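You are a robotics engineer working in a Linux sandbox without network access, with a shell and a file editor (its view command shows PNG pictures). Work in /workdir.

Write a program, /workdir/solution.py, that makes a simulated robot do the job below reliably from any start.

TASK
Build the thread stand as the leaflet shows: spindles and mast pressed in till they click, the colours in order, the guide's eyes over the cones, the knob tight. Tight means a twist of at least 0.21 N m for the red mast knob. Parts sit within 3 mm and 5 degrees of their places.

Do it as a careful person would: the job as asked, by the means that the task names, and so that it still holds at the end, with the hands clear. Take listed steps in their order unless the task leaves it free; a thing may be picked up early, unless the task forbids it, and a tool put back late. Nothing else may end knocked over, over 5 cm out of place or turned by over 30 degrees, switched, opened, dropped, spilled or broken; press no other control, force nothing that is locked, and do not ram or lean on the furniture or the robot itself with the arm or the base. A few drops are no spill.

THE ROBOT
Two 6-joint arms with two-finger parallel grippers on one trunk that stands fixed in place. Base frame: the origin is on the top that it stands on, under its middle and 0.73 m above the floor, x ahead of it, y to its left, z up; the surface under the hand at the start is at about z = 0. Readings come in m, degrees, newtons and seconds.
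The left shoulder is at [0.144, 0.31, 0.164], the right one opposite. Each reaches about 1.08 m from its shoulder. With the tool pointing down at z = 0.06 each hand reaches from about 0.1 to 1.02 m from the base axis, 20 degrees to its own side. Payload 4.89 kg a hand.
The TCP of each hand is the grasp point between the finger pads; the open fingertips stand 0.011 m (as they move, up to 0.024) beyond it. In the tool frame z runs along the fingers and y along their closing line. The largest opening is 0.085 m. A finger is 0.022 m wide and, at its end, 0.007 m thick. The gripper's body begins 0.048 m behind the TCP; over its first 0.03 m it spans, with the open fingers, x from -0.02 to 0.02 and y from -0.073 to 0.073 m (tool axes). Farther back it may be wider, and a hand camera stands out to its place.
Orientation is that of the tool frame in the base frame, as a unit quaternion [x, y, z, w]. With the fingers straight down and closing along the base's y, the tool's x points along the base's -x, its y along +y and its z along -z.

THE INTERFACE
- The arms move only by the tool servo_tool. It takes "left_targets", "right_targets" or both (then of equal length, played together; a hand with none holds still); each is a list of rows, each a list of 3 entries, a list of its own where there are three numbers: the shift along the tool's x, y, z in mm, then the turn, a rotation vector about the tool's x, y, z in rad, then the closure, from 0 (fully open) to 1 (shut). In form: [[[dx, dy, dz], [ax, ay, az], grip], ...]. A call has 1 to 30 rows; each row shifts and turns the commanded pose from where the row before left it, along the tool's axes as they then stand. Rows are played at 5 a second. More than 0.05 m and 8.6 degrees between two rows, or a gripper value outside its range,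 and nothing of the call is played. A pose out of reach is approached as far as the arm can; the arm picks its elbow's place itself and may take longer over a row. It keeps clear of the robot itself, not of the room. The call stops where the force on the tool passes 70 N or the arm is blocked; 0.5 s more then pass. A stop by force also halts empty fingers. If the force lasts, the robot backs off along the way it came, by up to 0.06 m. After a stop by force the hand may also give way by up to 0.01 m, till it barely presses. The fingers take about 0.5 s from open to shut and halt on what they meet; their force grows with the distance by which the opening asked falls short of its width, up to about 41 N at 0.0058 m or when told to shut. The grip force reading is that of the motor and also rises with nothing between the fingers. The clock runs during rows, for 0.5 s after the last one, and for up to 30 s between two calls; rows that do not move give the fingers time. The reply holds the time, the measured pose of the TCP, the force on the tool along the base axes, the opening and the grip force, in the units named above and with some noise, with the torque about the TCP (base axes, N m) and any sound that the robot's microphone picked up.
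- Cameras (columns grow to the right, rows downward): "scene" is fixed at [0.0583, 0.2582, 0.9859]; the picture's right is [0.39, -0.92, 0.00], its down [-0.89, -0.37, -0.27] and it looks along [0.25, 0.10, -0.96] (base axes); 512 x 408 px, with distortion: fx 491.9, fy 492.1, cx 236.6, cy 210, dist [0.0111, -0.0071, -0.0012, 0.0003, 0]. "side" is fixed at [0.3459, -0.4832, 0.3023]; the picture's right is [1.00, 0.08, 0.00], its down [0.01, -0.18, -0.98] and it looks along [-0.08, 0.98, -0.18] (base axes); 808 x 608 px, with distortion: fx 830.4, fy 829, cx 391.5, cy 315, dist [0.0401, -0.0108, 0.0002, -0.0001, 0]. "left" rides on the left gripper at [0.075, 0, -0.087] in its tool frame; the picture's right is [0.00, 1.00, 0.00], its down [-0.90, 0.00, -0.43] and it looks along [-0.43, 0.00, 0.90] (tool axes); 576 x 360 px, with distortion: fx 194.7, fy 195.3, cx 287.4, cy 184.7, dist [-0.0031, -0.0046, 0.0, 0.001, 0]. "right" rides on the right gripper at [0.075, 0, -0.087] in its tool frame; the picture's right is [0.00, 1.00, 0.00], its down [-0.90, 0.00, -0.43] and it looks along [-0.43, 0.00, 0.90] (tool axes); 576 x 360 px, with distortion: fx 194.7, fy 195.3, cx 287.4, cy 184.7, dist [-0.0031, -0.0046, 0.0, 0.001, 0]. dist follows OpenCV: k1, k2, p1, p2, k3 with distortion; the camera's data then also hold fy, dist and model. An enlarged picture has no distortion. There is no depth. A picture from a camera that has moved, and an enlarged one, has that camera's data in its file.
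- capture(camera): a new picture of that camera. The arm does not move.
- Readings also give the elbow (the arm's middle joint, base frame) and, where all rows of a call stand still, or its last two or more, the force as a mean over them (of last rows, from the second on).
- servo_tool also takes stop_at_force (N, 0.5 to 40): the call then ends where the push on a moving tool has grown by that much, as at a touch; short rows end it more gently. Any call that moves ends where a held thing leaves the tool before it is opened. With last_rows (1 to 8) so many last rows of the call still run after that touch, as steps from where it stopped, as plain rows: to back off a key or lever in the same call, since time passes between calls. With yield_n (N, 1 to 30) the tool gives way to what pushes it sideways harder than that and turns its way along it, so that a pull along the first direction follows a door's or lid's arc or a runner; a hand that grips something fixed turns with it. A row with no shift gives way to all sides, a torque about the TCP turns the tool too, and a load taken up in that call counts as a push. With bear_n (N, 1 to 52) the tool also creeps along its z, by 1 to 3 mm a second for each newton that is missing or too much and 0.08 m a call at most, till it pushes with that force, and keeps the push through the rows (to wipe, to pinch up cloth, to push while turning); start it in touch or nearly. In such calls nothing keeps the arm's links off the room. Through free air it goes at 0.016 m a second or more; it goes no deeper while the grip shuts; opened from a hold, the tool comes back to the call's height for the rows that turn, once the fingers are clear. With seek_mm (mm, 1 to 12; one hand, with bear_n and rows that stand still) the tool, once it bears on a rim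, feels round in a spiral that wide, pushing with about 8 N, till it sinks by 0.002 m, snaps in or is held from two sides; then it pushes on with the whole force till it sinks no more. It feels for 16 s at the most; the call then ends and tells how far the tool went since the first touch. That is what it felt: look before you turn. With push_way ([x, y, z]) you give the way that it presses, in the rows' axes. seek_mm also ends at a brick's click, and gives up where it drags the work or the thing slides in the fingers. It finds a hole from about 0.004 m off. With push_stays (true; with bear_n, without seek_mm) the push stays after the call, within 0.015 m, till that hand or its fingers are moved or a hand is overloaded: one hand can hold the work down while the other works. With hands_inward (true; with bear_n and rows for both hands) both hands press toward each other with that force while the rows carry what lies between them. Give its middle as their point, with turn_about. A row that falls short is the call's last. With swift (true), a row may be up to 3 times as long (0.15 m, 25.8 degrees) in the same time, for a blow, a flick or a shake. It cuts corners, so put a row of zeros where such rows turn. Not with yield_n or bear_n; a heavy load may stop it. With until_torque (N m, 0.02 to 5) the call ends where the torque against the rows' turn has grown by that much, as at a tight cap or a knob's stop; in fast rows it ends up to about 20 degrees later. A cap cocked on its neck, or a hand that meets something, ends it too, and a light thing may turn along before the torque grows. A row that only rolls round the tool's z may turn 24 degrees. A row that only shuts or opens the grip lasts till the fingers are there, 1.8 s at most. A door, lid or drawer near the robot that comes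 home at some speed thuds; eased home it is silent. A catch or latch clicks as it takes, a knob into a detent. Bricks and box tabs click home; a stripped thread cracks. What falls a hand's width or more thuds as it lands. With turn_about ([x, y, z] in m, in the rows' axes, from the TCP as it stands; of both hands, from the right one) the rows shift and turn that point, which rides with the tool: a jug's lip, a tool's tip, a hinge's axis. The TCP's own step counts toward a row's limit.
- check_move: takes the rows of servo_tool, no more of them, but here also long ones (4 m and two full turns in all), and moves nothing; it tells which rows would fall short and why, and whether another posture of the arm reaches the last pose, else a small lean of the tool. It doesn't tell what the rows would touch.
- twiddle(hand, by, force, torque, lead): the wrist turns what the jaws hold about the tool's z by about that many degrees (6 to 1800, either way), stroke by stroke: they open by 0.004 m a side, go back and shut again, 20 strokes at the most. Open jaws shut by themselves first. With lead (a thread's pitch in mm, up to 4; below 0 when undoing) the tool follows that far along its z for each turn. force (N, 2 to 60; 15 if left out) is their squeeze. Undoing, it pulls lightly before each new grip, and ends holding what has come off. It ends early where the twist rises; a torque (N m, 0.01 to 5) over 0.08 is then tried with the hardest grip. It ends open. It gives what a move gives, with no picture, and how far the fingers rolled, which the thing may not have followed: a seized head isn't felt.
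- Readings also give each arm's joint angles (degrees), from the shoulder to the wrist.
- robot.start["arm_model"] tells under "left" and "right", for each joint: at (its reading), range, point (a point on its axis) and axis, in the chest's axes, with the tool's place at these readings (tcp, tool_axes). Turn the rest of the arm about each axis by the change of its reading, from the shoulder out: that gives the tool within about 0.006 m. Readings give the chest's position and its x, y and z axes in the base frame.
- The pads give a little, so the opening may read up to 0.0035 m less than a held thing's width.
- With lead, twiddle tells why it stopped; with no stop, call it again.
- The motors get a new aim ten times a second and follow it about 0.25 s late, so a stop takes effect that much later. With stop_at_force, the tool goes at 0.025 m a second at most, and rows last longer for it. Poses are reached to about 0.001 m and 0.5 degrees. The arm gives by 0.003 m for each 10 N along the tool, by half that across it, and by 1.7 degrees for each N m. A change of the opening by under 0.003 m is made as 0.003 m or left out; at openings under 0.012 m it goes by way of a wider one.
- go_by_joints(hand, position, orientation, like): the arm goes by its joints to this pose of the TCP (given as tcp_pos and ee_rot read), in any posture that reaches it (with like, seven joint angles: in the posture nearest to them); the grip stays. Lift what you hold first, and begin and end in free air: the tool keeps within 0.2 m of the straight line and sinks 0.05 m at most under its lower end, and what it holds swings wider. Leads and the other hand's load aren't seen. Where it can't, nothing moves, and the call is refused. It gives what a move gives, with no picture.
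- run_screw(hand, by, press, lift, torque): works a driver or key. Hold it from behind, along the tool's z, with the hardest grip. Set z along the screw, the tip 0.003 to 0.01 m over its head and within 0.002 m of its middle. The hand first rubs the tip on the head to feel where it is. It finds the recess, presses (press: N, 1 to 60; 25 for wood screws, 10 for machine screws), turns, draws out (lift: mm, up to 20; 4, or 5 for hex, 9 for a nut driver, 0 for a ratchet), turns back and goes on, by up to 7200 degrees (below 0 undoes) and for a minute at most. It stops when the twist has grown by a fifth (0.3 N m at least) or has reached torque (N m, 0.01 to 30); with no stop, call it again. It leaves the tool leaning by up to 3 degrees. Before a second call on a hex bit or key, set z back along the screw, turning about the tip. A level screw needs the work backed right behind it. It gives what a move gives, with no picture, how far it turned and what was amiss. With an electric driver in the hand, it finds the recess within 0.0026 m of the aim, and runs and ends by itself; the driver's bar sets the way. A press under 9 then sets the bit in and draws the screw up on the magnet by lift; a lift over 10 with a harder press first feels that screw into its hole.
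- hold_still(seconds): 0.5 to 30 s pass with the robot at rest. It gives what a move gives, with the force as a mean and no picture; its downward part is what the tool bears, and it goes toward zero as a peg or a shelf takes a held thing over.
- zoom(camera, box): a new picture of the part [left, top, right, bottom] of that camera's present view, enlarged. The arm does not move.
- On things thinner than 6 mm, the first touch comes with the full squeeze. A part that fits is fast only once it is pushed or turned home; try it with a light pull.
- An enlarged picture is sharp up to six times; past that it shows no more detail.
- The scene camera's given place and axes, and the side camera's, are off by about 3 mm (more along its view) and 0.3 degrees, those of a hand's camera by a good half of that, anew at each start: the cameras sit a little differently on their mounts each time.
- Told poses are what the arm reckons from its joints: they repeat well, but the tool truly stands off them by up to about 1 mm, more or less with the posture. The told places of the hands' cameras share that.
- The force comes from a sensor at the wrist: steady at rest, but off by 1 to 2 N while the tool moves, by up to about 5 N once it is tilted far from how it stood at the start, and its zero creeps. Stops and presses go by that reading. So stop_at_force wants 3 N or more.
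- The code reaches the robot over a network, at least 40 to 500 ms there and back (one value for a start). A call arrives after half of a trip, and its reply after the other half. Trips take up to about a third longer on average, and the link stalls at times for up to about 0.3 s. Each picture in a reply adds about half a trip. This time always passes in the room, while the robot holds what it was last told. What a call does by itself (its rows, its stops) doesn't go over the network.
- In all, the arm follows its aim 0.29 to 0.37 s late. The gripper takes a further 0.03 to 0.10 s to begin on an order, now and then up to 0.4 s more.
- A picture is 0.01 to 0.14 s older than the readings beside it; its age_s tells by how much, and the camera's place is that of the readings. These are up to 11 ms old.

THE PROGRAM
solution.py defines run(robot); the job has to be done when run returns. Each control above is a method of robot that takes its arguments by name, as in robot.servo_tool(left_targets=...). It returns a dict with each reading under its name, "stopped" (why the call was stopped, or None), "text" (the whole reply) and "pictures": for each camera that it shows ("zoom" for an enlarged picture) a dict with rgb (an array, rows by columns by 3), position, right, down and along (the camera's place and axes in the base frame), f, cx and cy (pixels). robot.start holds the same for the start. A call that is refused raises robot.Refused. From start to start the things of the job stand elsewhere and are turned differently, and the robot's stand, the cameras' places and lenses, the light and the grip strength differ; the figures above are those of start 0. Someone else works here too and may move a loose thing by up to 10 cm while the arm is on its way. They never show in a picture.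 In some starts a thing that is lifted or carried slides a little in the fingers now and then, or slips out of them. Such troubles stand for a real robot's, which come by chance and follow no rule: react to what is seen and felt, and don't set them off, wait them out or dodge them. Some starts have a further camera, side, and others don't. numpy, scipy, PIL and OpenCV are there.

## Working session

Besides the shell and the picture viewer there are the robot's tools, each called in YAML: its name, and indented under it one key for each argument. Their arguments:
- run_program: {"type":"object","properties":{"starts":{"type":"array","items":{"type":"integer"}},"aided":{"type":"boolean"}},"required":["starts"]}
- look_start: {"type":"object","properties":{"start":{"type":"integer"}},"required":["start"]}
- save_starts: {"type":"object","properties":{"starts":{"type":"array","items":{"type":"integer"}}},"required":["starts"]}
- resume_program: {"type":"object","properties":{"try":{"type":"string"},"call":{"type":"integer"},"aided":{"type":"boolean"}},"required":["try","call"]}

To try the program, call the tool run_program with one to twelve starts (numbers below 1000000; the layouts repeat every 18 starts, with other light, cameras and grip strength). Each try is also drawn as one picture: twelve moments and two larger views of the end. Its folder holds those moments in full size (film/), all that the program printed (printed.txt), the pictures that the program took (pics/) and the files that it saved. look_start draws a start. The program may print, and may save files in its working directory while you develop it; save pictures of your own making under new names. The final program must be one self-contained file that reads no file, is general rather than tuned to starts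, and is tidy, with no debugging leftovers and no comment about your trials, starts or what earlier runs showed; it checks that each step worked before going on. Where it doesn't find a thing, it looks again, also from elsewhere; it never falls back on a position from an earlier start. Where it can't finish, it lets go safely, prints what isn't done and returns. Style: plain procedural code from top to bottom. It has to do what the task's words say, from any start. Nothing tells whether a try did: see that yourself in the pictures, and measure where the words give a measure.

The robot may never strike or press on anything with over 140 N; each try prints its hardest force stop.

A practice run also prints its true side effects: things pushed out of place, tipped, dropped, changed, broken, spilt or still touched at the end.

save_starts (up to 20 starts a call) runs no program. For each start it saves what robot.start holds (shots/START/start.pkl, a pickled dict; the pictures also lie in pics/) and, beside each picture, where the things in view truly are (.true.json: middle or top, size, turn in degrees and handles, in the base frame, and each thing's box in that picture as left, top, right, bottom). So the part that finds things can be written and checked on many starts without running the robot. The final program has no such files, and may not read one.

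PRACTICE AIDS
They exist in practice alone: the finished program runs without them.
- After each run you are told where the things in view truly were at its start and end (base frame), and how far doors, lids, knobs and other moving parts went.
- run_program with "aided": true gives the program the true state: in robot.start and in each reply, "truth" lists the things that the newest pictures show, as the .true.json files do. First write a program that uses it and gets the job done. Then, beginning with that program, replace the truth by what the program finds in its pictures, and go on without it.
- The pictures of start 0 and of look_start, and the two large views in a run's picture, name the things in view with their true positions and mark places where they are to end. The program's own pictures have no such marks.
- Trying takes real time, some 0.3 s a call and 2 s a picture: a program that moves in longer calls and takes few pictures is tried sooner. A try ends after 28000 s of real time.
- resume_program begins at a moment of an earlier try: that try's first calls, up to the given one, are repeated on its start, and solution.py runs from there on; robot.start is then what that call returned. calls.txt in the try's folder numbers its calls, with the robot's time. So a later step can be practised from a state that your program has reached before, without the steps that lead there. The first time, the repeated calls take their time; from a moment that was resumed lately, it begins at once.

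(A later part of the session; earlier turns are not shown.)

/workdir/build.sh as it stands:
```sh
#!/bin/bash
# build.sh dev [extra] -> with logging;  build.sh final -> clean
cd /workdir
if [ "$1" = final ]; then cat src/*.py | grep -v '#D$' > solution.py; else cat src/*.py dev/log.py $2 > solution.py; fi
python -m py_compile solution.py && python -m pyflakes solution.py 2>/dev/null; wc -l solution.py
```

run_program:
  starts: [84,85,86,87,88,89,90,91,92,93,94,95]

```text
start 84: the program ran to its end; ended at 659 s after 362 calls; force stops 0; side effects: none; picture: runs/036_start84/film.png
truly, at the start (base frame, m): thread stand base middle [0.301, 0.255, 0.021], turned -89.0 degrees; black cone holder middle [0.178, 0.261, 0.018], turned -1.0 degrees; pink thread cone middle [0.432, -0.027, 0.054], turned -40.0 degrees; black cone holder middle [0.457, 0.108, 0.018], turned 59.0 degrees; cream thread cone middle [0.327, -0.003, 0.054], turned -59.0 degrees; black cone holder middle [0.173, 0.03, 0.018], turned -102.0 degrees; teal thread cone middle [0.149, 0.142, 0.054], turned 52.0 degrees; white thread guide middle [0.441, 0.253, 0.009], turned -94.0 degrees; steel spindle middle [0.203, 0.443, 0.055], turned -101.0 degrees; steel spindle middle [0.252, 0.434, 0.055], turned -101.0 degrees; steel spindle middle [0.302, 0.425, 0.055], turned -101.0 degrees; square mast middle [0.354, 0.415, 0.124], turned -101.0 degrees; red mast knob middle [0.419, 0.438, 0.01], turned -90.0 degrees; spindle block middle [0.277, 0.429, 0.017], turned -101.0 degrees; thread stand leaflet middle [0.613, 0.238, 0.133], turned -90.0 degrees; red drum middle [0.425, -0.15, 0.026], turned -90.0 degrees
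truly, at the end (base frame, m): thread stand base middle [0.301, 0.255, 0.021], turned -89.0 degrees; black cone holder middle [0.276, 0.322, 0.052], turned 0.0 degrees; pink thread cone middle [0.277, 0.322, 0.092], turned -10.0 degrees; black cone holder middle [0.278, 0.186, 0.052], turned 76.0 degrees; cream thread cone middle [0.278, 0.255, 0.092], turned -62.0 degrees; black cone holder middle [0.277, 0.255, 0.052], turned -102.0 degrees; teal thread cone middle [0.278, 0.187, 0.092], turned 44.0 degrees; white thread guide middle [0.311, 0.255, 0.225], turned -90.0 degrees; steel spindle middle [0.276, 0.323, 0.061], turned -104.0 degrees; steel spindle middle [0.277, 0.255, 0.061], turned -104.0 degrees; steel spindle middle [0.278, 0.187, 0.061], turned -104.0 degrees; square mast middle [0.341, 0.255, 0.13], turned -89.0 degrees; red mast knob middle [0.341, 0.255, 0.244], turned 174.0 degrees; spindle block middle [0.277, 0.429, 0.017], turned -101.0 degrees
The thread stand is built.

start 85: the program ran to its end; ended at 645 s after 474 calls; force stops 0; side effects: none; picture: runs/036_start85/film.png
truly, at the start (base frame, m): thread stand base middle [0.21, 0.263, 0.021], turned -11.0 degrees; black cone holder middle [0.347, -0.017, 0.018], turned -8.0 degrees; pink thread cone middle [0.512, -0.03, 0.054], turned -98.0 degrees; black cone holder middle [0.293, 0.08, 0.018], turned -58.0 degrees; cream thread cone middle [0.161, 0.019, 0.054], turned 34.0 degrees; black cone holder middle [0.395, 0.095, 0.018], turned -98.0 degrees; teal thread cone middle [0.106, 0.124, 0.054], turned 10.0 degrees; white thread guide middle [0.432, 0.278, 0.009], turned -75.0 degrees; steel spindle middle [0.201, 0.498, 0.055], turned -105.0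 degrees; steel spindle middle [0.249, 0.485, 0.055], turned -105.0 degrees; steel spindle middle [0.297, 0.472, 0.055], turned -105.0 degrees; square mast middle [0.348, 0.459, 0.124], turned -105.0 degrees; red mast knob middle [0.47, 0.459, 0.01], turned 92.0 degrees; spindle block middle [0.273, 0.478, 0.017], turned -105.0 degrees; red drum middle [0.425, -0.15, 0.026], turned -90.0 degrees; thread stand leaflet middle [0.622, 0.264, 0.133], turned -91.0 degrees
truly, at the end (base frame, m): thread stand base middle [0.21, 0.265, 0.021], turned -10.0 degrees; black cone holder middle [0.272, 0.23, 0.052], turned 23.0 degrees; pink thread cone middle [0.139, 0.252, 0.092], turned -47.0 degrees; black cone holder middle [0.139, 0.252, 0.052], turned -38.0 degrees; cream thread cone middle [0.206, 0.241, 0.092], turned 40.0 degrees; black cone holder middle [0.206, 0.241, 0.052], turned -74.0 degrees; teal thread cone middle [0.273, 0.23, 0.092], turned -4.0 degrees; white thread guide middle [0.212, 0.274, 0.224], turned -9.0 degrees; steel spindle middle [0.139, 0.252, 0.061], turned -100.0 degrees; steel spindle middle [0.206, 0.241, 0.061], turned -141.0 degrees; steel spindle middle [0.273, 0.229, 0.061], turned -160.0 degrees; square mast middle [0.216, 0.304, 0.13], turned -99.0 degrees; red mast knob middle [0.219, 0.301, 0.249], turned 101.0 degrees; spindle block middle [0.273, 0.478, 0.017], turned -105.0 degrees
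the spindle 2 is not between the fingers
the holder 1 is not between the fingers
the holder 2 is not where it was
the knob did not go in
there is no way to move the knob
there is no way to move the knob
there is no way to move the knob
there is no way to move the knob
there is no way to move the knob
there is no way to move the knob
there is no way to move the knob
there is no way to move the knob
there is no way to move the knob
Not done: knob

start 86: the program ran to its end; ended at 797 s after 393 calls; force stops 0; side effects: none; picture: runs/036_start86/film.png
truly, at the start (base frame, m): thread stand base middle [0.28, 0.44, 0.021], turned -3.0 degrees; black cone holder middle [0.22, 0.224, 0.018], turned -101.0 degrees; pink thread cone middle [0.291, 0.098, 0.054], turned -124.0 degrees; black cone holder middle [0.311, 0.295, 0.018], turned -99.0 degrees; cream thread cone middle [0.131, 0.196, 0.054], turned 45.0 degrees; black cone holder middle [0.471, 0.152, 0.018], turned 3.0 degrees; teal thread cone middle [0.466, 0.247, 0.054], turned -90.0 degrees; white thread guide middle [0.464, 0.41, 0.009], turned -93.0 degrees; steel spindle middle [0.247, 0.563, 0.055], turned -91.0 degrees; steel spindle middle [0.297, 0.562, 0.055], turned -91.0 degrees; steel spindle middle [0.347, 0.562, 0.055], turned -91.0 degrees; square mast middle [0.399, 0.56, 0.124], turned -91.0 degrees; red mast knob middle [0.46, 0.67, 0.01], turned 116.0 degrees; red drum middle [0.425, 0.0, 0.026], turned -90.0 degrees; white spacer middle [0.455, -0.115, 0.004], turned -90.0 degrees; blue tape roll middle [0.29, 0.0, 0.024], turned -90.0 degrees
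truly, at the end (base frame, m): thread stand base middle [0.28, 0.44, 0.021], turned -4.0 degrees; black cone holder middle [0.21, 0.42, 0.052], turned -79.0 degrees; pink thread cone middle [0.21, 0.42, 0.092], turned -70.0 degrees; black cone holder middle [0.279, 0.416, 0.052], turned -72.0 degrees; cream thread cone middle [0.279, 0.416, 0.092], turned 127.0 degrees; black cone holder middle [0.346, 0.412, 0.052], turned 42.0 degrees; teal thread cone middle [0.346, 0.412, 0.092], turned -60.0 degrees; white thread guide middle [0.281, 0.45, 0.225], turned -4.0 degrees; steel spindle middle [0.211, 0.42, 0.061], turned -124.0 degrees; steel spindle middle [0.279, 0.416, 0.061], turned -123.0 degrees; steel spindle middle [0.346, 0.411, 0.061], turned -125.0 degrees; square mast middle [0.283, 0.479, 0.13], turned -94.0 degrees; red mast knob middle [0.283, 0.479, 0.244], turned 5.0 degrees
the cream cone is not between the fingers
The thread stand is built.

start 87: the program ran to its end; ended at 757 s after 419 calls; force stops 0; side effects: none; picture: runs/036_start87/film.png
truly, at the start (base frame, m): thread stand base middle [0.137, 0.199, 0.021], turned 148.0 degrees; black cone holder middle [0.209, -0.009, 0.018], turned 61.0 degrees; pink thread cone middle [0.426, -0.021, 0.054], turned -147.0 degrees; black cone holder middle [0.306, 0.172, 0.018], turned 88.0 degrees; cream thread cone middle [0.113, -0.006, 0.054], turned -56.0 degrees; black cone holder middle [0.322, 0.047, 0.018], turned 39.0 degrees; teal thread cone middle [0.255, -0.105, 0.054], turned -106.0 degrees; white thread guide middle [0.402, 0.245, 0.009], turned -95.0 degrees; steel spindle middle [0.265, 0.383, 0.055], turned -88.0 degrees; steel spindle middle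 [0.315, 0.385, 0.055], turned -88.0 degrees; steel spindle middle [0.365, 0.387, 0.055], turned -88.0 degrees; square mast middle [0.417, 0.389, 0.124], turned -88.0 degrees; red mast knob middle [0.182, 0.413, 0.01], turned -100.0 degrees; thread stand leaflet middle [0.579, 0.2, 0.133], turned -90.0 degrees; spindle block middle [0.34, 0.386, 0.017], turned -88.0 degrees; red drum middle [0.375, -0.2, 0.026], turned -90.0 degrees
truly, at the end (base frame, m): thread stand base middle [0.137, 0.199, 0.021], turned 148.0 degrees; black cone holder middle [0.15, 0.219, 0.052], turned 73.0 degrees; pink thread cone middle [0.207, 0.183, 0.092], turned -119.0 degrees; black cone holder middle [0.093, 0.256, 0.052], turned 161.0 degrees; cream thread cone middle [0.15, 0.22, 0.092], turned -59.0 degrees; black cone holder middle [0.207, 0.183, 0.052], turned 51.0 degrees; teal thread cone middle [0.092, 0.256, 0.092], turned -79.0 degrees; white thread guide middle [0.132, 0.191, 0.225], turned 148.0 degrees; steel spindle middle [0.093, 0.256, 0.061], turned -62.0 degrees; steel spindle middle [0.15, 0.219, 0.061], turned -78.0 degrees; steel spindle middle [0.208, 0.183, 0.061], turned 118.0 degrees; square mast middle [0.116, 0.165, 0.13], turned -32.0 degrees; red mast knob middle [0.116, 0.165, 0.244], turned -23.0 degrees; spindle block middle [0.34, 0.386, 0.017], turned -88.0 degrees
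The thread stand is built.

start 88: the program ran to its end; ended at 561 s after 391 calls; force stops 0; side effects: none; picture: runs/036_start88/film.png
truly, at the start (base frame, m): thread stand base middle [0.235, 0.209, 0.021], turned -89.0 degrees; black cone holder middle [0.097, 0.065, 0.018], turned -55.0 degrees; pink thread cone middle [0.398, -0.034, 0.054], turned -163.0 degrees; black cone holder middle [0.269, 0.002, 0.018], turned -114.0 degrees; cream thread cone middle [0.112, -0.095, 0.054], turned -61.0 degrees; black cone holder middle [0.399, 0.07, 0.018], turned 104.0 degrees; teal thread cone middle [0.047, 0.172, 0.054], turned 36.0 degrees; white thread guide middle [0.377, 0.212, 0.009], turned -92.0 degrees; steel spindle middle [0.218, 0.375, 0.055], turned -93.0 degrees; steel spindle middle [0.268, 0.372, 0.055], turned -93.0 degrees; steel spindle middle [0.318, 0.369, 0.055], turned -93.0 degrees; square mast middle [0.371, 0.367, 0.124], turned -93.0 degrees; red mast knob middle [0.034, 0.257, 0.01], turned -140.0 degrees; spindle block middle [0.293, 0.371, 0.017], turned -93.0 degrees; thread stand leaflet middle [0.579, 0.2, 0.133], turned -90.0 degrees; red drum middle [0.375, -0.2, 0.026], turned -90.0 degrees
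truly, at the end (base frame, m): thread stand base middle [0.235, 0.209, 0.021], turned -89.0 degrees; black cone holder middle [0.21, 0.277, 0.052], turned -56.0 degrees; pink thread cone middle [0.21, 0.277, 0.092], turned -131.0 degrees; black cone holder middle [0.211, 0.209, 0.052], turned -98.0 degrees; cream thread cone middle [0.211, 0.209, 0.092], turned -15.0 degrees; black cone holder middle [0.212, 0.141, 0.052], turned 121.0 degrees; teal thread cone middle [0.212, 0.141, 0.092], turned 24.0 degrees; white thread guide middle [0.244, 0.21, 0.224], turned -89.0 degrees; steel spindle middle [0.21, 0.277, 0.061], turned -89.0 degrees; steel spindle middle [0.211, 0.209, 0.061], turned -89.0 degrees; steel spindle middle [0.212, 0.141, 0.061], turned -90.0 degrees; square mast middle [0.275, 0.21, 0.13], turned -89.0 degrees; red mast knob middle [0.278, 0.207, 0.249], turned -154.0 degrees; thread stand leaflet middle [0.579, 0.2, 0.133], turned -90.0 degrees; spindle block middle [0.293, 0.37, 0.017], turned -93.0 degrees
the knob did not go in
there is no way to move the knob
there is no way to move the knob
there is no way to move the knob
there is no way to move the knob
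there is no way to move the knob
there is no way to move the knob
there is no way to move the knob
there is no way to move the knob
there is no way to move the knob
Not done: knob

start 89: the program ran to its end; ended at 660 s after 377 calls; force stops 0; side effects: none; picture: runs/036_start89/film.png
truly, at the start (base frame, m): thread stand base middle [0.31, 0.219, 0.021], turned -90.0 degrees; black cone holder middle [0.065, 0.195, 0.018], turned -176.0 degrees; pink thread cone middle [0.526, -0.038, 0.054], turned -154.0 degrees; black cone holder middle [0.181, 0.167, 0.018], turned -13.0 degrees; cream thread cone middle [0.261, 0.03, 0.054], turned -79.0 degrees; black cone holder middle [0.457, 0.069, 0.018], turned 153.0 degrees; teal thread cone middle [0.369, -0.02, 0.054], turned 14.0 degrees; white thread guide middle [0.456, 0.24, 0.009], turned -77.0 degrees; steel spindle middle [0.237, 0.484, 0.055], turned -99.0 degrees; steel spindle middle [0.286, 0.477, 0.055], turned -99.0 degrees; steel spindle middle [0.336, 0.469, 0.055], turned -99.0 degrees; square mast middle [0.388, 0.461, 0.124], turned -99.0 degrees; red mast knob middle [0.155, 0.315, 0.01], turned 169.0 degrees; spindle block middle [0.311, 0.473, 0.017], turned -99.0 degrees; red drum middle [0.425, -0.15, 0.026], turned -90.0 degrees; thread stand leaflet middle [0.631, 0.311, 0.133], turned -90.0 degrees
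truly, at the end (base frame, m): thread stand base middle [0.31, 0.219, 0.021], turned -90.0 degrees; black cone holder middle [0.286, 0.287, 0.052], turned -115.0 degrees; pink thread cone middle [0.287, 0.288, 0.092], turned -125.0 degrees; black cone holder middle [0.286, 0.219, 0.052], turned 16.0 degrees; cream thread cone middle [0.285, 0.219, 0.092], turned -49.0 degrees; black cone holder middle [0.285, 0.151, 0.052], turned 152.0 degrees; teal thread cone middle [0.285, 0.152, 0.092], turned 23.0 degrees; white thread guide middle [0.319, 0.219, 0.225], turned -91.0 degrees; steel spindle middle [0.286, 0.287, 0.061], turned -151.0 degrees; steel spindle middle [0.285, 0.219, 0.061], turned -165.0 degrees; steel spindle middle [0.285, 0.151, 0.061], turned -165.0 degrees; square mast middle [0.349, 0.219, 0.13], turned -91.0 degrees; red mast knob middle [0.349, 0.219, 0.244], turned 158.0 degrees; thread stand leaflet middle [0.631, 0.311, 0.133], turned -90.0 degrees; spindle block middle [0.311, 0.473, 0.017], turned -99.0 degrees
The thread stand is built.

start 90: the program ran to its end; ended at 774 s after 395 calls; force stops 0; side effects: none; picture: runs/036_start90/film.png
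truly, at the start (base frame, m): thread stand base middle [0.248, 0.332, 0.021], turned -16.0 degrees; black cone holder middle [0.188, 0.146, 0.018], turned 24.0 degrees; pink thread cone middle [0.484, 0.092, 0.054], turned 87.0 degrees; black cone holder middle [0.305, 0.145, 0.018], turned -95.0 degrees; cream thread cone middle [0.19, 0.036, 0.054], turned 170.0 degrees; black cone holder middle [0.432, 0.248, 0.018], turned -164.0 degrees; teal thread cone middle [0.399, 0.076, 0.054], turned 32.0 degrees; white thread guide middle [0.438, 0.407, 0.009], turned 86.0 degrees; steel spindle middle [0.181, 0.52, 0.055], turned -88.0 degrees; steel spindle middle [0.231, 0.522, 0.055], turned -88.0 degrees; steel spindle middle [0.281, 0.523, 0.055], turned -88.0 degrees; square mast middle [0.334, 0.525, 0.124], turned -88.0 degrees; red mast knob middle [0.291, 0.634, 0.01], turned -128.0 degrees; red drum middle [0.425, -0.05, 0.026], turned -90.0 degrees; blue tape roll middle [0.29, -0.05, 0.024], turned -90.0 degrees; thread stand leaflet middle [0.629, 0.35, 0.133], turned -90.0 degrees
truly, at the end (base frame, m): thread stand base middle [0.248, 0.332, 0.021], turned -15.0 degrees; black cone holder middle [0.177, 0.326, 0.052], turned 98.0 degrees; pink thread cone middle [0.177, 0.326, 0.092], turned 132.0 degrees; black cone holder middle [0.242, 0.308, 0.052], turned -80.0 degrees; cream thread cone middle [0.243, 0.308, 0.092], turned -160.0 degrees; black cone holder middle [0.308, 0.29, 0.052], turned -164.0 degrees; teal thread cone middle [0.308, 0.29, 0.092], turned 55.0 degrees; white thread guide middle [0.251, 0.341, 0.225], turned -15.0 degrees; steel spindle middle [0.176, 0.326, 0.061], turned -136.0 degrees; steel spindle middle [0.242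, 0.308, 0.061], turned -151.0 degrees; steel spindle middle [0.307, 0.29, 0.061], turned -150.0 degrees; square mast middle [0.259, 0.37, 0.13], turned -15.0 degrees; red mast knob middle [0.259, 0.37, 0.244], turned 173.0 degrees; spindle block middle [0.256, 0.522, 0.017], turned -88.0 degrees; thread stand leaflet middle [0.629, 0.35, 0.133], turned -90.0 degrees
The thread stand is built.

start 91: the program ran to its end; ended at 689 s after 403 calls; force stops 0; side effects: none; picture: runs/036_start91/film.png
truly, at the start (base frame, m): thread stand base middle [0.248, 0.2, 0.021], turned -90.0 degrees; black cone holder middle [0.112, 0.14, 0.018], turned 179.0 degrees; pink thread cone middle [0.411, -0.1, 0.054], turned -141.0 degrees; black cone holder middle [0.26, -0.054, 0.018], turned 3.0 degrees; cream thread cone middle [0.243, 0.025, 0.054], turned 112.0 degrees; black cone holder middle [0.387, 0.07, 0.018], turned -67.0 degrees; teal thread cone middle [0.134, 0.032, 0.054], turned -54.0 degrees; white thread guide middle [0.395, 0.209, 0.009], turned 112.0 degrees; steel spindle middle [0.249, 0.371, 0.055], turned -92.0 degrees; steel spindle middle [0.299, 0.369, 0.055], turned -92.0 degrees; steel spindle middle [0.349, 0.368, 0.055], turned -92.0 degrees; square mast middle [0.402, 0.366, 0.124], turned -92.0 degrees; red mast knob middle [0.343, 0.444, 0.01], turned -12.0 degrees; thread stand leaflet middle [0.579, 0.2, 0.133], turned -90.0 degrees; spindle block middle [0.324, 0.368, 0.017], turned -92.0 degrees; red drum middle [0.375, -0.2, 0.026], turned -90.0 degrees
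truly, at the end (base frame, m): thread stand base middle [0.247, 0.2, 0.021], turned -90.0 degrees; black cone holder middle [0.223, 0.268, 0.052], turned -165.0 degrees; pink thread cone middle [0.223, 0.269, 0.092], turned -99.0 degrees; black cone holder middle [0.223, 0.132, 0.052], turned 17.0 degrees; cream thread cone middle [0.224, 0.201, 0.092], turned 112.0 degrees; black cone holder middle [0.223, 0.2, 0.052], turned -37.0 degrees; teal thread cone middle [0.224, 0.133, 0.092], turned -60.0 degrees; white thread guide middle [0.257, 0.2, 0.225], turned -90.0 degrees; steel spindle middle [0.223, 0.268, 0.061], turned -120.0 degrees; steel spindle middle [0.223, 0.2, 0.061], turned -75.0 degrees; steel spindle middle [0.223, 0.132, 0.061], turned -45.0 degrees; square mast middle [0.287, 0.2, 0.13], turned -90.0 degrees; red mast knob middle [0.287, 0.2, 0.244], turned 7.0 degrees; thread stand leaflet middle [0.579, 0.2, 0.133], turned -90.0 degrees
the holder 1 is not where it was
The thread stand is built.

start 92: the program ran to its end; ended at 684 s after 373 calls; force stops 0; side effects: none; picture: runs/036_start92/film.png
truly, at the start (base frame, m): thread stand base middle [0.301, 0.244, 0.021], turned -89.0 degrees; black cone holder middle [0.307, 0.03, 0.018], turned -79.0 degrees; pink thread cone middle [0.47, -0.005, 0.054], turned 168.0 degrees; black cone holder middle [0.163, 0.301, 0.018], turned -111.0 degrees; cream thread cone middle [0.122, 0.09, 0.054], turned -78.0 degrees; black cone holder middle [0.461, 0.101, 0.018], turned -78.0 degrees; teal thread cone middle [0.301, -0.061, 0.054], turned 0.0 degrees; white thread guide middle [0.441, 0.247, 0.009], turned -82.0 degrees; steel spindle middle [0.198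, 0.425, 0.055], turned -98.0 degrees; steel spindle middle [0.248, 0.417, 0.055], turned -98.0 degrees; steel spindle middle [0.297, 0.41, 0.055], turned -98.0 degrees; square mast middle [0.349, 0.402, 0.124], turned -98.0 degrees; red mast knob middle [0.474, 0.505, 0.01], turned 108.0 degrees; spindle block middle [0.272, 0.414, 0.017], turned -98.0 degrees; red drum middle [0.425, -0.15, 0.026], turned -90.0 degrees; thread stand leaflet middle [0.618, 0.259, 0.133], turned -91.0 degrees
truly, at the end (base frame, m): thread stand base middle [0.301, 0.244, 0.021], turned -89.0 degrees; black cone holder middle [0.277, 0.244, 0.052], turned -63.0 degrees; pink thread cone middle [0.277, 0.312, 0.092], turned -161.0 degrees; black cone holder middle [0.276, 0.312, 0.052], turned -94.0 degrees; cream thread cone middle [0.277, 0.244, 0.092], turned -77.0 degrees; black cone holder middle [0.278, 0.176, 0.052], turned -63.0 degrees; teal thread cone middle [0.278, 0.176, 0.092], turned 16.0 degrees; white thread guide middle [0.311, 0.245, 0.225], turned -90.0 degrees; steel spindle middle [0.276, 0.312, 0.061], turned -104.0 degrees; steel spindle middle [0.277, 0.244, 0.061], turned -104.0 degrees; steel spindle middle [0.278, 0.176, 0.061], turned -108.0 degrees; square mast middle [0.341, 0.245, 0.13], turned -90.0 degrees; red mast knob middle [0.341, 0.245, 0.244], turned -25.0 degrees
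The thread stand is built.

start 93: the program ran to its end; ended at 759 s after 417 calls; force stops 0; side effects: none; picture: runs/036_start93/film.png
truly, at the start (base frame, m): thread stand base middle [0.273, 0.35, 0.021], turned 76.0 degrees; black cone holder middle [0.164, 0.177, 0.018], turned 70.0 degrees; pink thread cone middle [0.442, 0.207, 0.054], turned -60.0 degrees; black cone holder middle [0.353, 0.183, 0.018], turned -99.0 degrees; cream thread cone middle [0.261, 0.151, 0.054], turned -134.0 degrees; black cone holder middle [0.468, 0.088, 0.018], turned -178.0 degrees; teal thread cone middle [0.052, 0.152, 0.054], turned 117.0 degrees; white thread guide middle [0.451, 0.391, 0.009], turned -95.0 degrees; steel spindle middle [0.255, 0.558, 0.055], turned -94.0 degrees; steel spindle middle [0.305, 0.555, 0.055], turned -94.0 degrees; steel spindle middle [0.354, 0.551, 0.055], turned -94.0 degrees; square mast middle [0.407, 0.547, 0.124], turned -94.0 degrees; red mast knob middle [0.407, 0.625, 0.01], turned 83.0 degrees; spindle block middle [0.33, 0.553, 0.017], turned -94.0 degrees; red drum middle [0.425, -0.05, 0.026], turned -90.0 degrees; blue tape roll middle [0.29, -0.05, 0.024], turned -90.0 degrees
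truly, at the end (base frame, m): thread stand base middle [0.272, 0.351, 0.021], turned 76.0 degrees; black cone holder middle [0.296, 0.345, 0.052], turned 116.0 degrees; pink thread cone middle [0.279, 0.279, 0.092], turned -44.0 degrees; black cone holder middle [0.313, 0.41, 0.052], turned -54.0 degrees; cream thread cone middle [0.297, 0.345, 0.092], turned -108.0 degrees; black cone holder middle [0.279, 0.279, 0.052], turned -163.0 degrees; teal thread cone middle [0.313, 0.41, 0.092], turned -152.0 degrees; white thread guide middle [0.263, 0.353, 0.225], turned 76.0 degrees; steel spindle middle [0.296, 0.344, 0.061], turned -149.0 degrees; steel spindle middle [0.313, 0.41, 0.061], turned -119.0 degrees; steel spindle middle [0.279, 0.279, 0.061], turned 179.0 degrees; square mast middle [0.234, 0.36, 0.13], turned -104.0 degrees; red mast knob middle [0.234, 0.36, 0.244], turned 40.0 degrees; spindle block middle [0.329, 0.553, 0.017], turned -94.0 degrees; thread stand leaflet middle [0.619, 0.306, 0.133], turned -89.0 degrees
the pink cone is not between the fingers
The thread stand is built.

start 94: the program ran to its end; ended at 680 s after 389 calls; force stops 0; side effects: none; picture: runs/036_start94/film.png
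truly, at the start (base frame, m): thread stand base middle [0.305, 0.254, 0.021], turned -90.0 degrees; black cone holder middle [0.174, 0.047, 0.018], turned 161.0 degrees; pink thread cone middle [0.446, 0.091, 0.054], turned -19.0 degrees; black cone holder middle [0.415, -0.014, 0.018], turned 74.0 degrees; cream thread cone middle [0.354, 0.096, 0.054], turned -21.0 degrees; black cone holder middle [0.192, 0.207, 0.018], turned -10.0 degrees; teal thread cone middle [0.087, 0.131, 0.054], turned -149.0 degrees; white thread guide middle [0.44, 0.231, 0.009], turned -90.0 degrees; steel spindle middle [0.294, 0.436, 0.055], turned -85.0 degrees; steel spindle middle [0.344, 0.441, 0.055], turned -85.0 degrees; steel spindle middle [0.394, 0.445, 0.055], turned -85.0 degrees; square mast middle [0.446, 0.45, 0.124], turned -85.0 degrees; red mast knob middle [0.203, 0.294, 0.01], turned -3.0 degrees; spindle block middle [0.369, 0.443, 0.017], turned -85.0 degrees; red drum middle [0.425, -0.15, 0.026], turned -90.0 degrees; blue tape roll middle [0.29, -0.15, 0.024], turned -90.0 degrees
truly, at the end (base frame, m): thread stand base middle [0.306, 0.254, 0.021], turned -90.0 degrees; black cone holder middle [0.281, 0.254, 0.052], turned -154.0 degrees; pink thread cone middle [0.282, 0.323, 0.092], turned 11.0 degrees; black cone holder middle [0.281, 0.186, 0.052], turned 88.0 degrees; cream thread cone middle [0.282, 0.254, 0.092], turned -51.0 degrees; black cone holder middle [0.282, 0.323, 0.052], turned 51.0 degrees; teal thread cone middle [0.282, 0.187, 0.092], turned -120.0 degrees; white thread guide middle [0.315, 0.254, 0.225], turned -91.0 degrees; steel spindle middle [0.282, 0.323, 0.061], turned -121.0 degrees; steel spindle middle [0.281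, 0.255, 0.061], turned -121.0 degrees; steel spindle middle [0.281, 0.187, 0.061], turned -121.0 degrees; square mast middle [0.345, 0.254, 0.13], turned -90.0 degrees; red mast knob middle [0.345, 0.254, 0.244], turned 7.0 degrees; spindle block middle [0.369, 0.443, 0.017], turned -85.0 degrees; thread stand leaflet middle [0.61, 0.229, 0.133], turned -92.0 degrees
The thread stand is built.

start 95: the program ran to its end; ended at 990 s after 497 calls; force stops 0; side effects: none; picture: runs/036_start95/film.png
truly, at the start (base frame, m): thread stand base middle [0.267, 0.289, 0.021], turned 172.0 degrees; black cone holder middle [0.359, 0.035, 0.018], turned -85.0 degrees; pink thread cone middle [0.471, 0.024, 0.054], turned 143.0 degrees; black cone holder middle [0.095, 0.163, 0.018], turned -135.0 degrees; cream thread cone middle [0.289, 0.134, 0.054], turned 66.0 degrees; black cone holder middle [0.451, 0.12, 0.018], turned -142.0 degrees; teal thread cone middle [0.161, 0.018, 0.054], turned 138.0 degrees; white thread guide middle [0.453, 0.26, 0.009], turned -79.0 degrees; steel spindle middle [0.248, 0.49, 0.055], turned -117.0 degrees; steel spindle middle [0.293, 0.468, 0.055], turned -117.0 degrees; steel spindle middle [0.337, 0.446, 0.055], turned -117.0 degrees; square mast middle [0.385, 0.422, 0.124], turned -117.0 degrees; red mast knob middle [0.486, 0.489, 0.01], turned 174.0 degrees; spindle block middle [0.315, 0.457, 0.017], turned -117.0 degrees; red drum middle [0.425, -0.15, 0.026], turned -90.0 degrees; blue tape roll middle [0.29, -0.15, 0.024], turned -90.0 degrees
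truly, at the end (base frame, m): thread stand base middle [0.267, 0.289, 0.021], turned 172.0 degrees; black cone holder middle [0.27, 0.312, 0.052], turned -52.0 degrees; pink thread cone middle [0.338, 0.303, 0.092], turned -179.0 degrees; black cone holder middle [0.203, 0.322, 0.052], turned -68.0 degrees; cream thread cone middle [0.27, 0.312, 0.092], turned 104.0 degrees; black cone holder middle [0.337, 0.303, 0.052], turned -119.0 degrees; teal thread cone middle [0.203, 0.321, 0.092], turned -166.0 degrees; white thread guide middle [0.266, 0.279, 0.225], turned 172.0 degrees; steel spindle middle [0.203, 0.322, 0.061], turned -139.0 degrees; steel spindle middle [0.27, 0.313, 0.061], turned -158.0 degrees; steel spindle middle [0.337, 0.304, 0.061], turned -143.0 degrees; square mast middle [0.261, 0.249, 0.13], turned 172.0 degrees; red mast knob middle [0.261, 0.249, 0.244], turned -89.0 degrees
the spindle 1 is not between the fingers
the knob is not between the fingers
the knob is not between the fingers
The thread stand is built.
```

```bash
cd /workdir && for s in 85 88; do echo == $s; tail -75 runs/036_start$s/calls.txt | awk '{printf "%s|", $0}' | sed 's/servo_tool/S/g; s/  */ /g' | cut -c1-1500; echo; ls runs/036_start$s/pics/*.png | sort -V | tail -8; done; ls runs/036_start88
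```

```text
== 85
400 531.4 s S|401 531.5 s capture|402 531.7 s zoom|403 533.4 s S|404 534.8 s S|405 535.8 s S|406 537.1 s S|407 537.2 s zoom|408 539.2 s S|409 539.5 s check_move|410 541.8 s S|411 541.9 s capture|412 542.2 s zoom|413 544.0 s S|414 544.0 s zoom|415 546.5 s S|416 547.5 s S|417 549.2 s S|418 549.3 s zoom|419 551.6 s S|420 551.9 s check_move|421 555.8 s S|422 555.9 s capture|423 556.1 s zoom|424 556.9 s zoom|425 558.2 s S|426 558.3 s zoom|427 559.4 s S|428 560.5 s S|429 560.6 s zoom|430 563.1 s S|431 564.5 s S|432 565.6 s S|433 566.6 s S|434 567.8 s S|435 569.0 s S|436 570.0 s S|437 571.1 s S|438 572.2 s S|439 573.3 s S|440 574.4 s S|441 575.5 s S|442 576.6 s S|443 577.7 s S|444 578.8 s S|445 579.8 s S|446 580.9 s S|447 582.0 s S|448 583.1 s S|449 584.2 s S|450 585.3 s S|451 586.4 s S|452 587.5 s S|453 588.5 s S|454 589.6 s S|455 590.7 s S|456 592.1 s S|457 593.2 s S|458 594.3 s S|459 595.4 s S|460 596.5 s S|461 597.6 s S|462 598.6 s S|463 599.7 s S|464 600.8 s S|465 601.9 s S|466 603.0 s S|467 604.1 s S|468 605.7 s S|469 606.8 s S|470 639.2 s S|471 640.3 s S|472 641.5 s S|473 643.2 s S|474 645.0 s S|

runs/036_start85/pics/452_zoom.png
runs/036_start85/pics/454_zoom.png
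runs/036_start85/pics/458_zoom.png
runs/036_start85/pics/462_right.png
runs/036_start85/pics/463_zoom.png
runs/036_start85/pics/464_zoom.png
runs/036_start85/pics/466_zoom.png
runs/036_start85/pics/470_zoom.png
== 88
317 434.9 s S|318 437.0 s S|319 437.3 s check_move|320 444.1 s S|321 446.2 s S|322 446.2 s capture|323 446.6 s zoom|324 448.6 s S|325 448.6 s zoom|326 449.6 s S|327 452.3 s S|328 454.0 s S|329 455.6 s S|330 455.6 s zoom|331 456.6 s check_move|332 462.1 s S|333 462.1 s capture|334 462.4 s zoom|335 464.2 s S|336 465.5 s S|337 467.1 s S|338 468.4 s S|339 468.4 s zoom|340 472.3 s S|341 472.4 s check_move|342 474.6 s S|343 474.6 s capture|344 474.9 s zoom|345 476.7 s S|346 476.8 s zoom|347 477.8 s S|348 480.1 s S|349 481.0 s S|350 482.8 s S|351 484.5 s S|352 484.6 s zoom|353 487.5 s S|354 487.9 s check_move|355 490.8 s S|356 490.9 s capture|357 491.2 s zoom|358 492.0 s zoom|359 493.3 s S|360 493.3 s zoom|361 494.5 s S|362 495.7 s S|363 495.7 s zoom|364 498.3 s S|365 499.2 s S|366 500.1 s S|367 501.4 s S|368 502.5 s S|369 503.6 s S|370 504.7 s S|371 505.8 s S|372 506.9 s S|373 508.1 s S|374 509.6 s S|375 510.8 s S|376 511.9 s S|377 513.0 s S|378 514.2 s S|379 515.3 s S|380 516.4 s S|381 517.5 s S|382 518.6 s S|383 519.8 s S|384 521.3 s S|385 522.4 s S|386 523.3 s S|387 555.8 s S|388 557.0 s S|389 558.1 s S|390 559.7 s S|391 561.3 s S|

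runs/036_start88/pics/383_zoom.png
runs/036_start88/pics/385_zoom.png
runs/036_start88/pics/392_zoom.png
runs/036_start88/pics/396_right.png
runs/036_start88/pics/397_zoom.png
runs/036_start88/pics/398_zoom.png
runs/036_start88/pics/400_zoom.png
runs/036_start88/pics/403_zoom.png
calls.txt
film
film.png
pics
printed.txt
solution.py
```

```bash
cd /workdir && cat > dev/mt.py <<'E'
import sys
from PIL import Image, ImageDraw
cols=int(sys.argv[1]); w=int(sys.argv[2]); fs=sys.argv[3:]; h=w*5//8
W=Image.new('RGB',(cols*w,-(-len(fs)//cols)*h))
for i,f in enumerate(fs):
    im=Image.open(f).convert('RGB'); k=min(w/im.width,h/im.height); im=im.resize((int(im.width*k),int(im.height*k))); ImageDraw.Draw(im).text((2,2),f.split('/')[-1],fill='yellow'); W.paste(im,(i%cols*w,i//cols*h))
W.save('/workdir/v/a.png')
E
python dev/mt.py 4 440 runs/036_start85/pics/{454,463,466,470}_zoom.png runs/036_start88/pics/{385,397,400,403}_zoom.png
```

```text
(no output)
```

View /workdir/v/a.png

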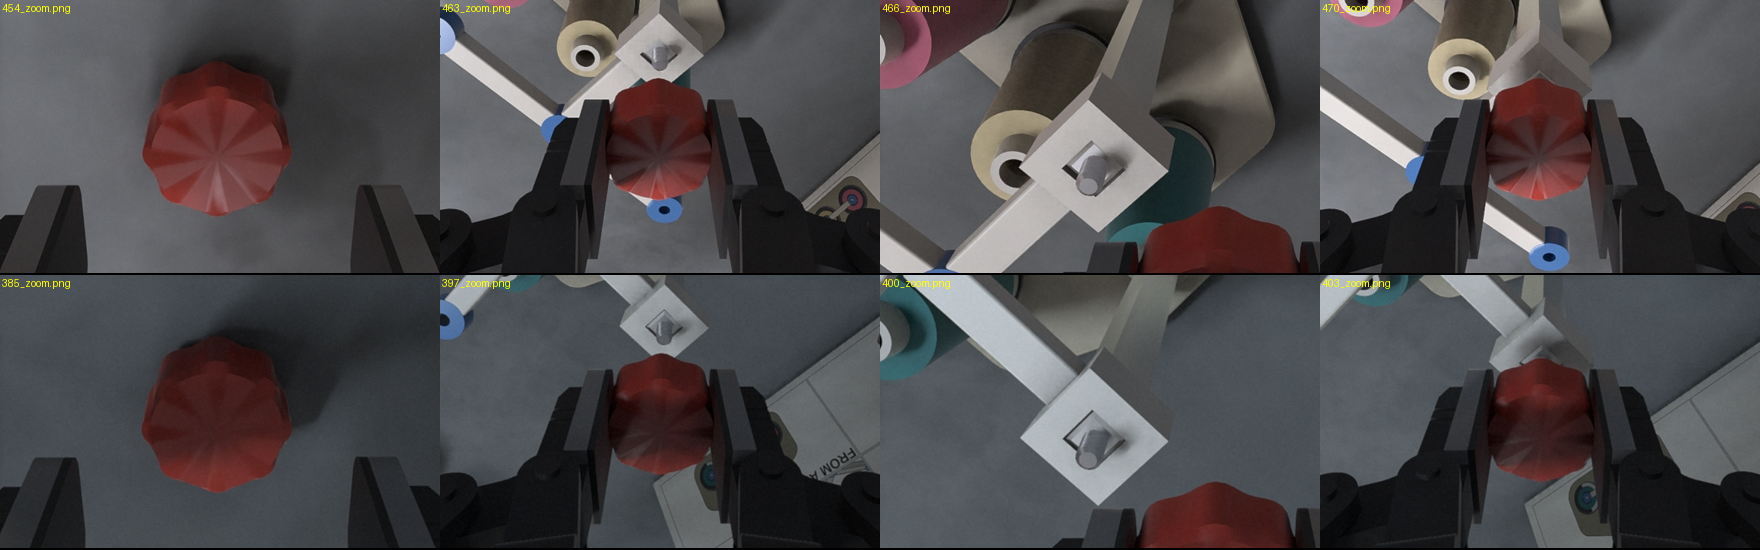

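```bash
cd /workdir && ./build.sh dev
```

```text
2277 solution.py
```

run_program:
  starts: [85,88]
  aided: true

```text
start 85: the program ran to its end; ended at 619 s after 457 calls; force stops 0; side effects: none; picture: runs/037_start85/film.png
truly, at the start (base frame, m): thread stand base middle [0.21, 0.263, 0.021], turned -11.0 degrees; black cone holder middle [0.347, -0.017, 0.018], turned -8.0 degrees; pink thread cone middle [0.512, -0.03, 0.054], turned -98.0 degrees; black cone holder middle [0.293, 0.08, 0.018], turned -58.0 degrees; cream thread cone middle [0.161, 0.019, 0.054], turned 34.0 degrees; black cone holder middle [0.395, 0.095, 0.018], turned -98.0 degrees; teal thread cone middle [0.106, 0.124, 0.054], turned 10.0 degrees; white thread guide middle [0.432, 0.278, 0.009], turned -75.0 degrees; steel spindle middle [0.201, 0.498, 0.055], turned -105.0 degrees; steel spindle middle [0.249, 0.485, 0.055], turned -105.0 degrees; steel spindle middle [0.297, 0.472, 0.055], turned -105.0 degrees; square mast middle [0.348, 0.459, 0.124], turned -105.0 degrees; red mast knob middle [0.47, 0.459, 0.01], turned 92.0 degrees; spindle block middle [0.273, 0.478, 0.017], turned -105.0 degrees; red drum middle [0.425, -0.15, 0.026], turned -90.0 degrees; thread stand leaflet middle [0.622, 0.264, 0.133], turned -91.0 degrees
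truly, at the end (base frame, m): thread stand base middle [0.21, 0.263, 0.021], turned -11.0 degrees; black cone holder middle [0.272, 0.227, 0.052], turned 11.0 degrees; pink thread cone middle [0.139, 0.252, 0.092], turned -42.0 degrees; black cone holder middle [0.139, 0.252, 0.052], turned -39.0 degrees; cream thread cone middle [0.206, 0.24, 0.092], turned 37.0 degrees; black cone holder middle [0.206, 0.239, 0.052], turned -82.0 degrees; teal thread cone middle [0.273, 0.227, 0.092], turned -3.0 degrees; white thread guide middle [0.212, 0.272, 0.224], turned -11.0 degrees; steel spindle middle [0.139, 0.252, 0.061], turned -101.0 degrees; steel spindle middle [0.206, 0.239, 0.061], turned -127.0 degrees; steel spindle middle [0.273, 0.227, 0.061], turned -161.0 degrees; square mast middle [0.218, 0.302, 0.13], turned -101.0 degrees; red mast knob middle [0.22, 0.299, 0.249], turned 99.0 degrees; spindle block middle [0.273, 0.479, 0.017], turned -105.0 degrees
the spindle 2 is not between the fingers
the knob did not go in
there is no way to move the knob
there is no way to move the knob
there is no way to move the knob
there is no way to move the knob
there is no way to move the knob
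there is no way to move the knob
there is no way to move the knob
there is no way to move the knob
there is no way to move the knob
Not done: knob

start 88: the program ran to its end; ended at 656 s after 378 calls; force stops 0; side effects: none; picture: runs/037_start88/film.png
truly, at the start (base frame, m): thread stand base middle [0.235, 0.209, 0.021], turned -89.0 degrees; black cone holder middle [0.097, 0.065, 0.018], turned -55.0 degrees; pink thread cone middle [0.398, -0.034, 0.054], turned -163.0 degrees; black cone holder middle [0.269, 0.002, 0.018], turned -114.0 degrees; cream thread cone middle [0.112, -0.095, 0.054], turned -61.0 degrees; black cone holder middle [0.399, 0.07, 0.018], turned 104.0 degrees; teal thread cone middle [0.047, 0.172, 0.054], turned 36.0 degrees; white thread guide middle [0.377, 0.212, 0.009], turned -92.0 degrees; steel spindle middle [0.218, 0.375, 0.055], turned -93.0 degrees; steel spindle middle [0.268, 0.372, 0.055], turned -93.0 degrees; steel spindle middle [0.318, 0.369, 0.055], turned -93.0 degrees; square mast middle [0.371, 0.367, 0.124], turned -93.0 degrees; red mast knob middle [0.034, 0.257, 0.01], turned -140.0 degrees; spindle block middle [0.293, 0.371, 0.017], turned -93.0 degrees; thread stand leaflet middle [0.579, 0.2, 0.133], turned -90.0 degrees; red drum middle [0.375, -0.2, 0.026], turned -90.0 degrees
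truly, at the end (base frame, m): thread stand base middle [0.235, 0.209, 0.021], turned -89.0 degrees; black cone holder middle [0.21, 0.277, 0.052], turned -56.0 degrees; pink thread cone middle [0.211, 0.277, 0.092], turned -132.0 degrees; black cone holder middle [0.21, 0.209, 0.052], turned -98.0 degrees; cream thread cone middle [0.211, 0.209, 0.092], turned -15.0 degrees; black cone holder middle [0.211, 0.14, 0.052], turned 119.0 degrees; teal thread cone middle [0.212, 0.14, 0.092], turned 24.0 degrees; white thread guide middle [0.245, 0.209, 0.225], turned -90.0 degrees; steel spindle middle [0.21, 0.277, 0.061], turned -89.0 degrees; steel spindle middle [0.211, 0.209, 0.061], turned -89.0 degrees; steel spindle middle [0.211, 0.141, 0.061], turned -87.0 degrees; square mast middle [0.275, 0.209, 0.13], turned -90.0 degrees; red mast knob middle [0.275, 0.209, 0.244], turned -173.0 degrees; thread stand leaflet middle [0.579, 0.2, 0.133], turned -90.0 degrees
The thread stand is built.
```

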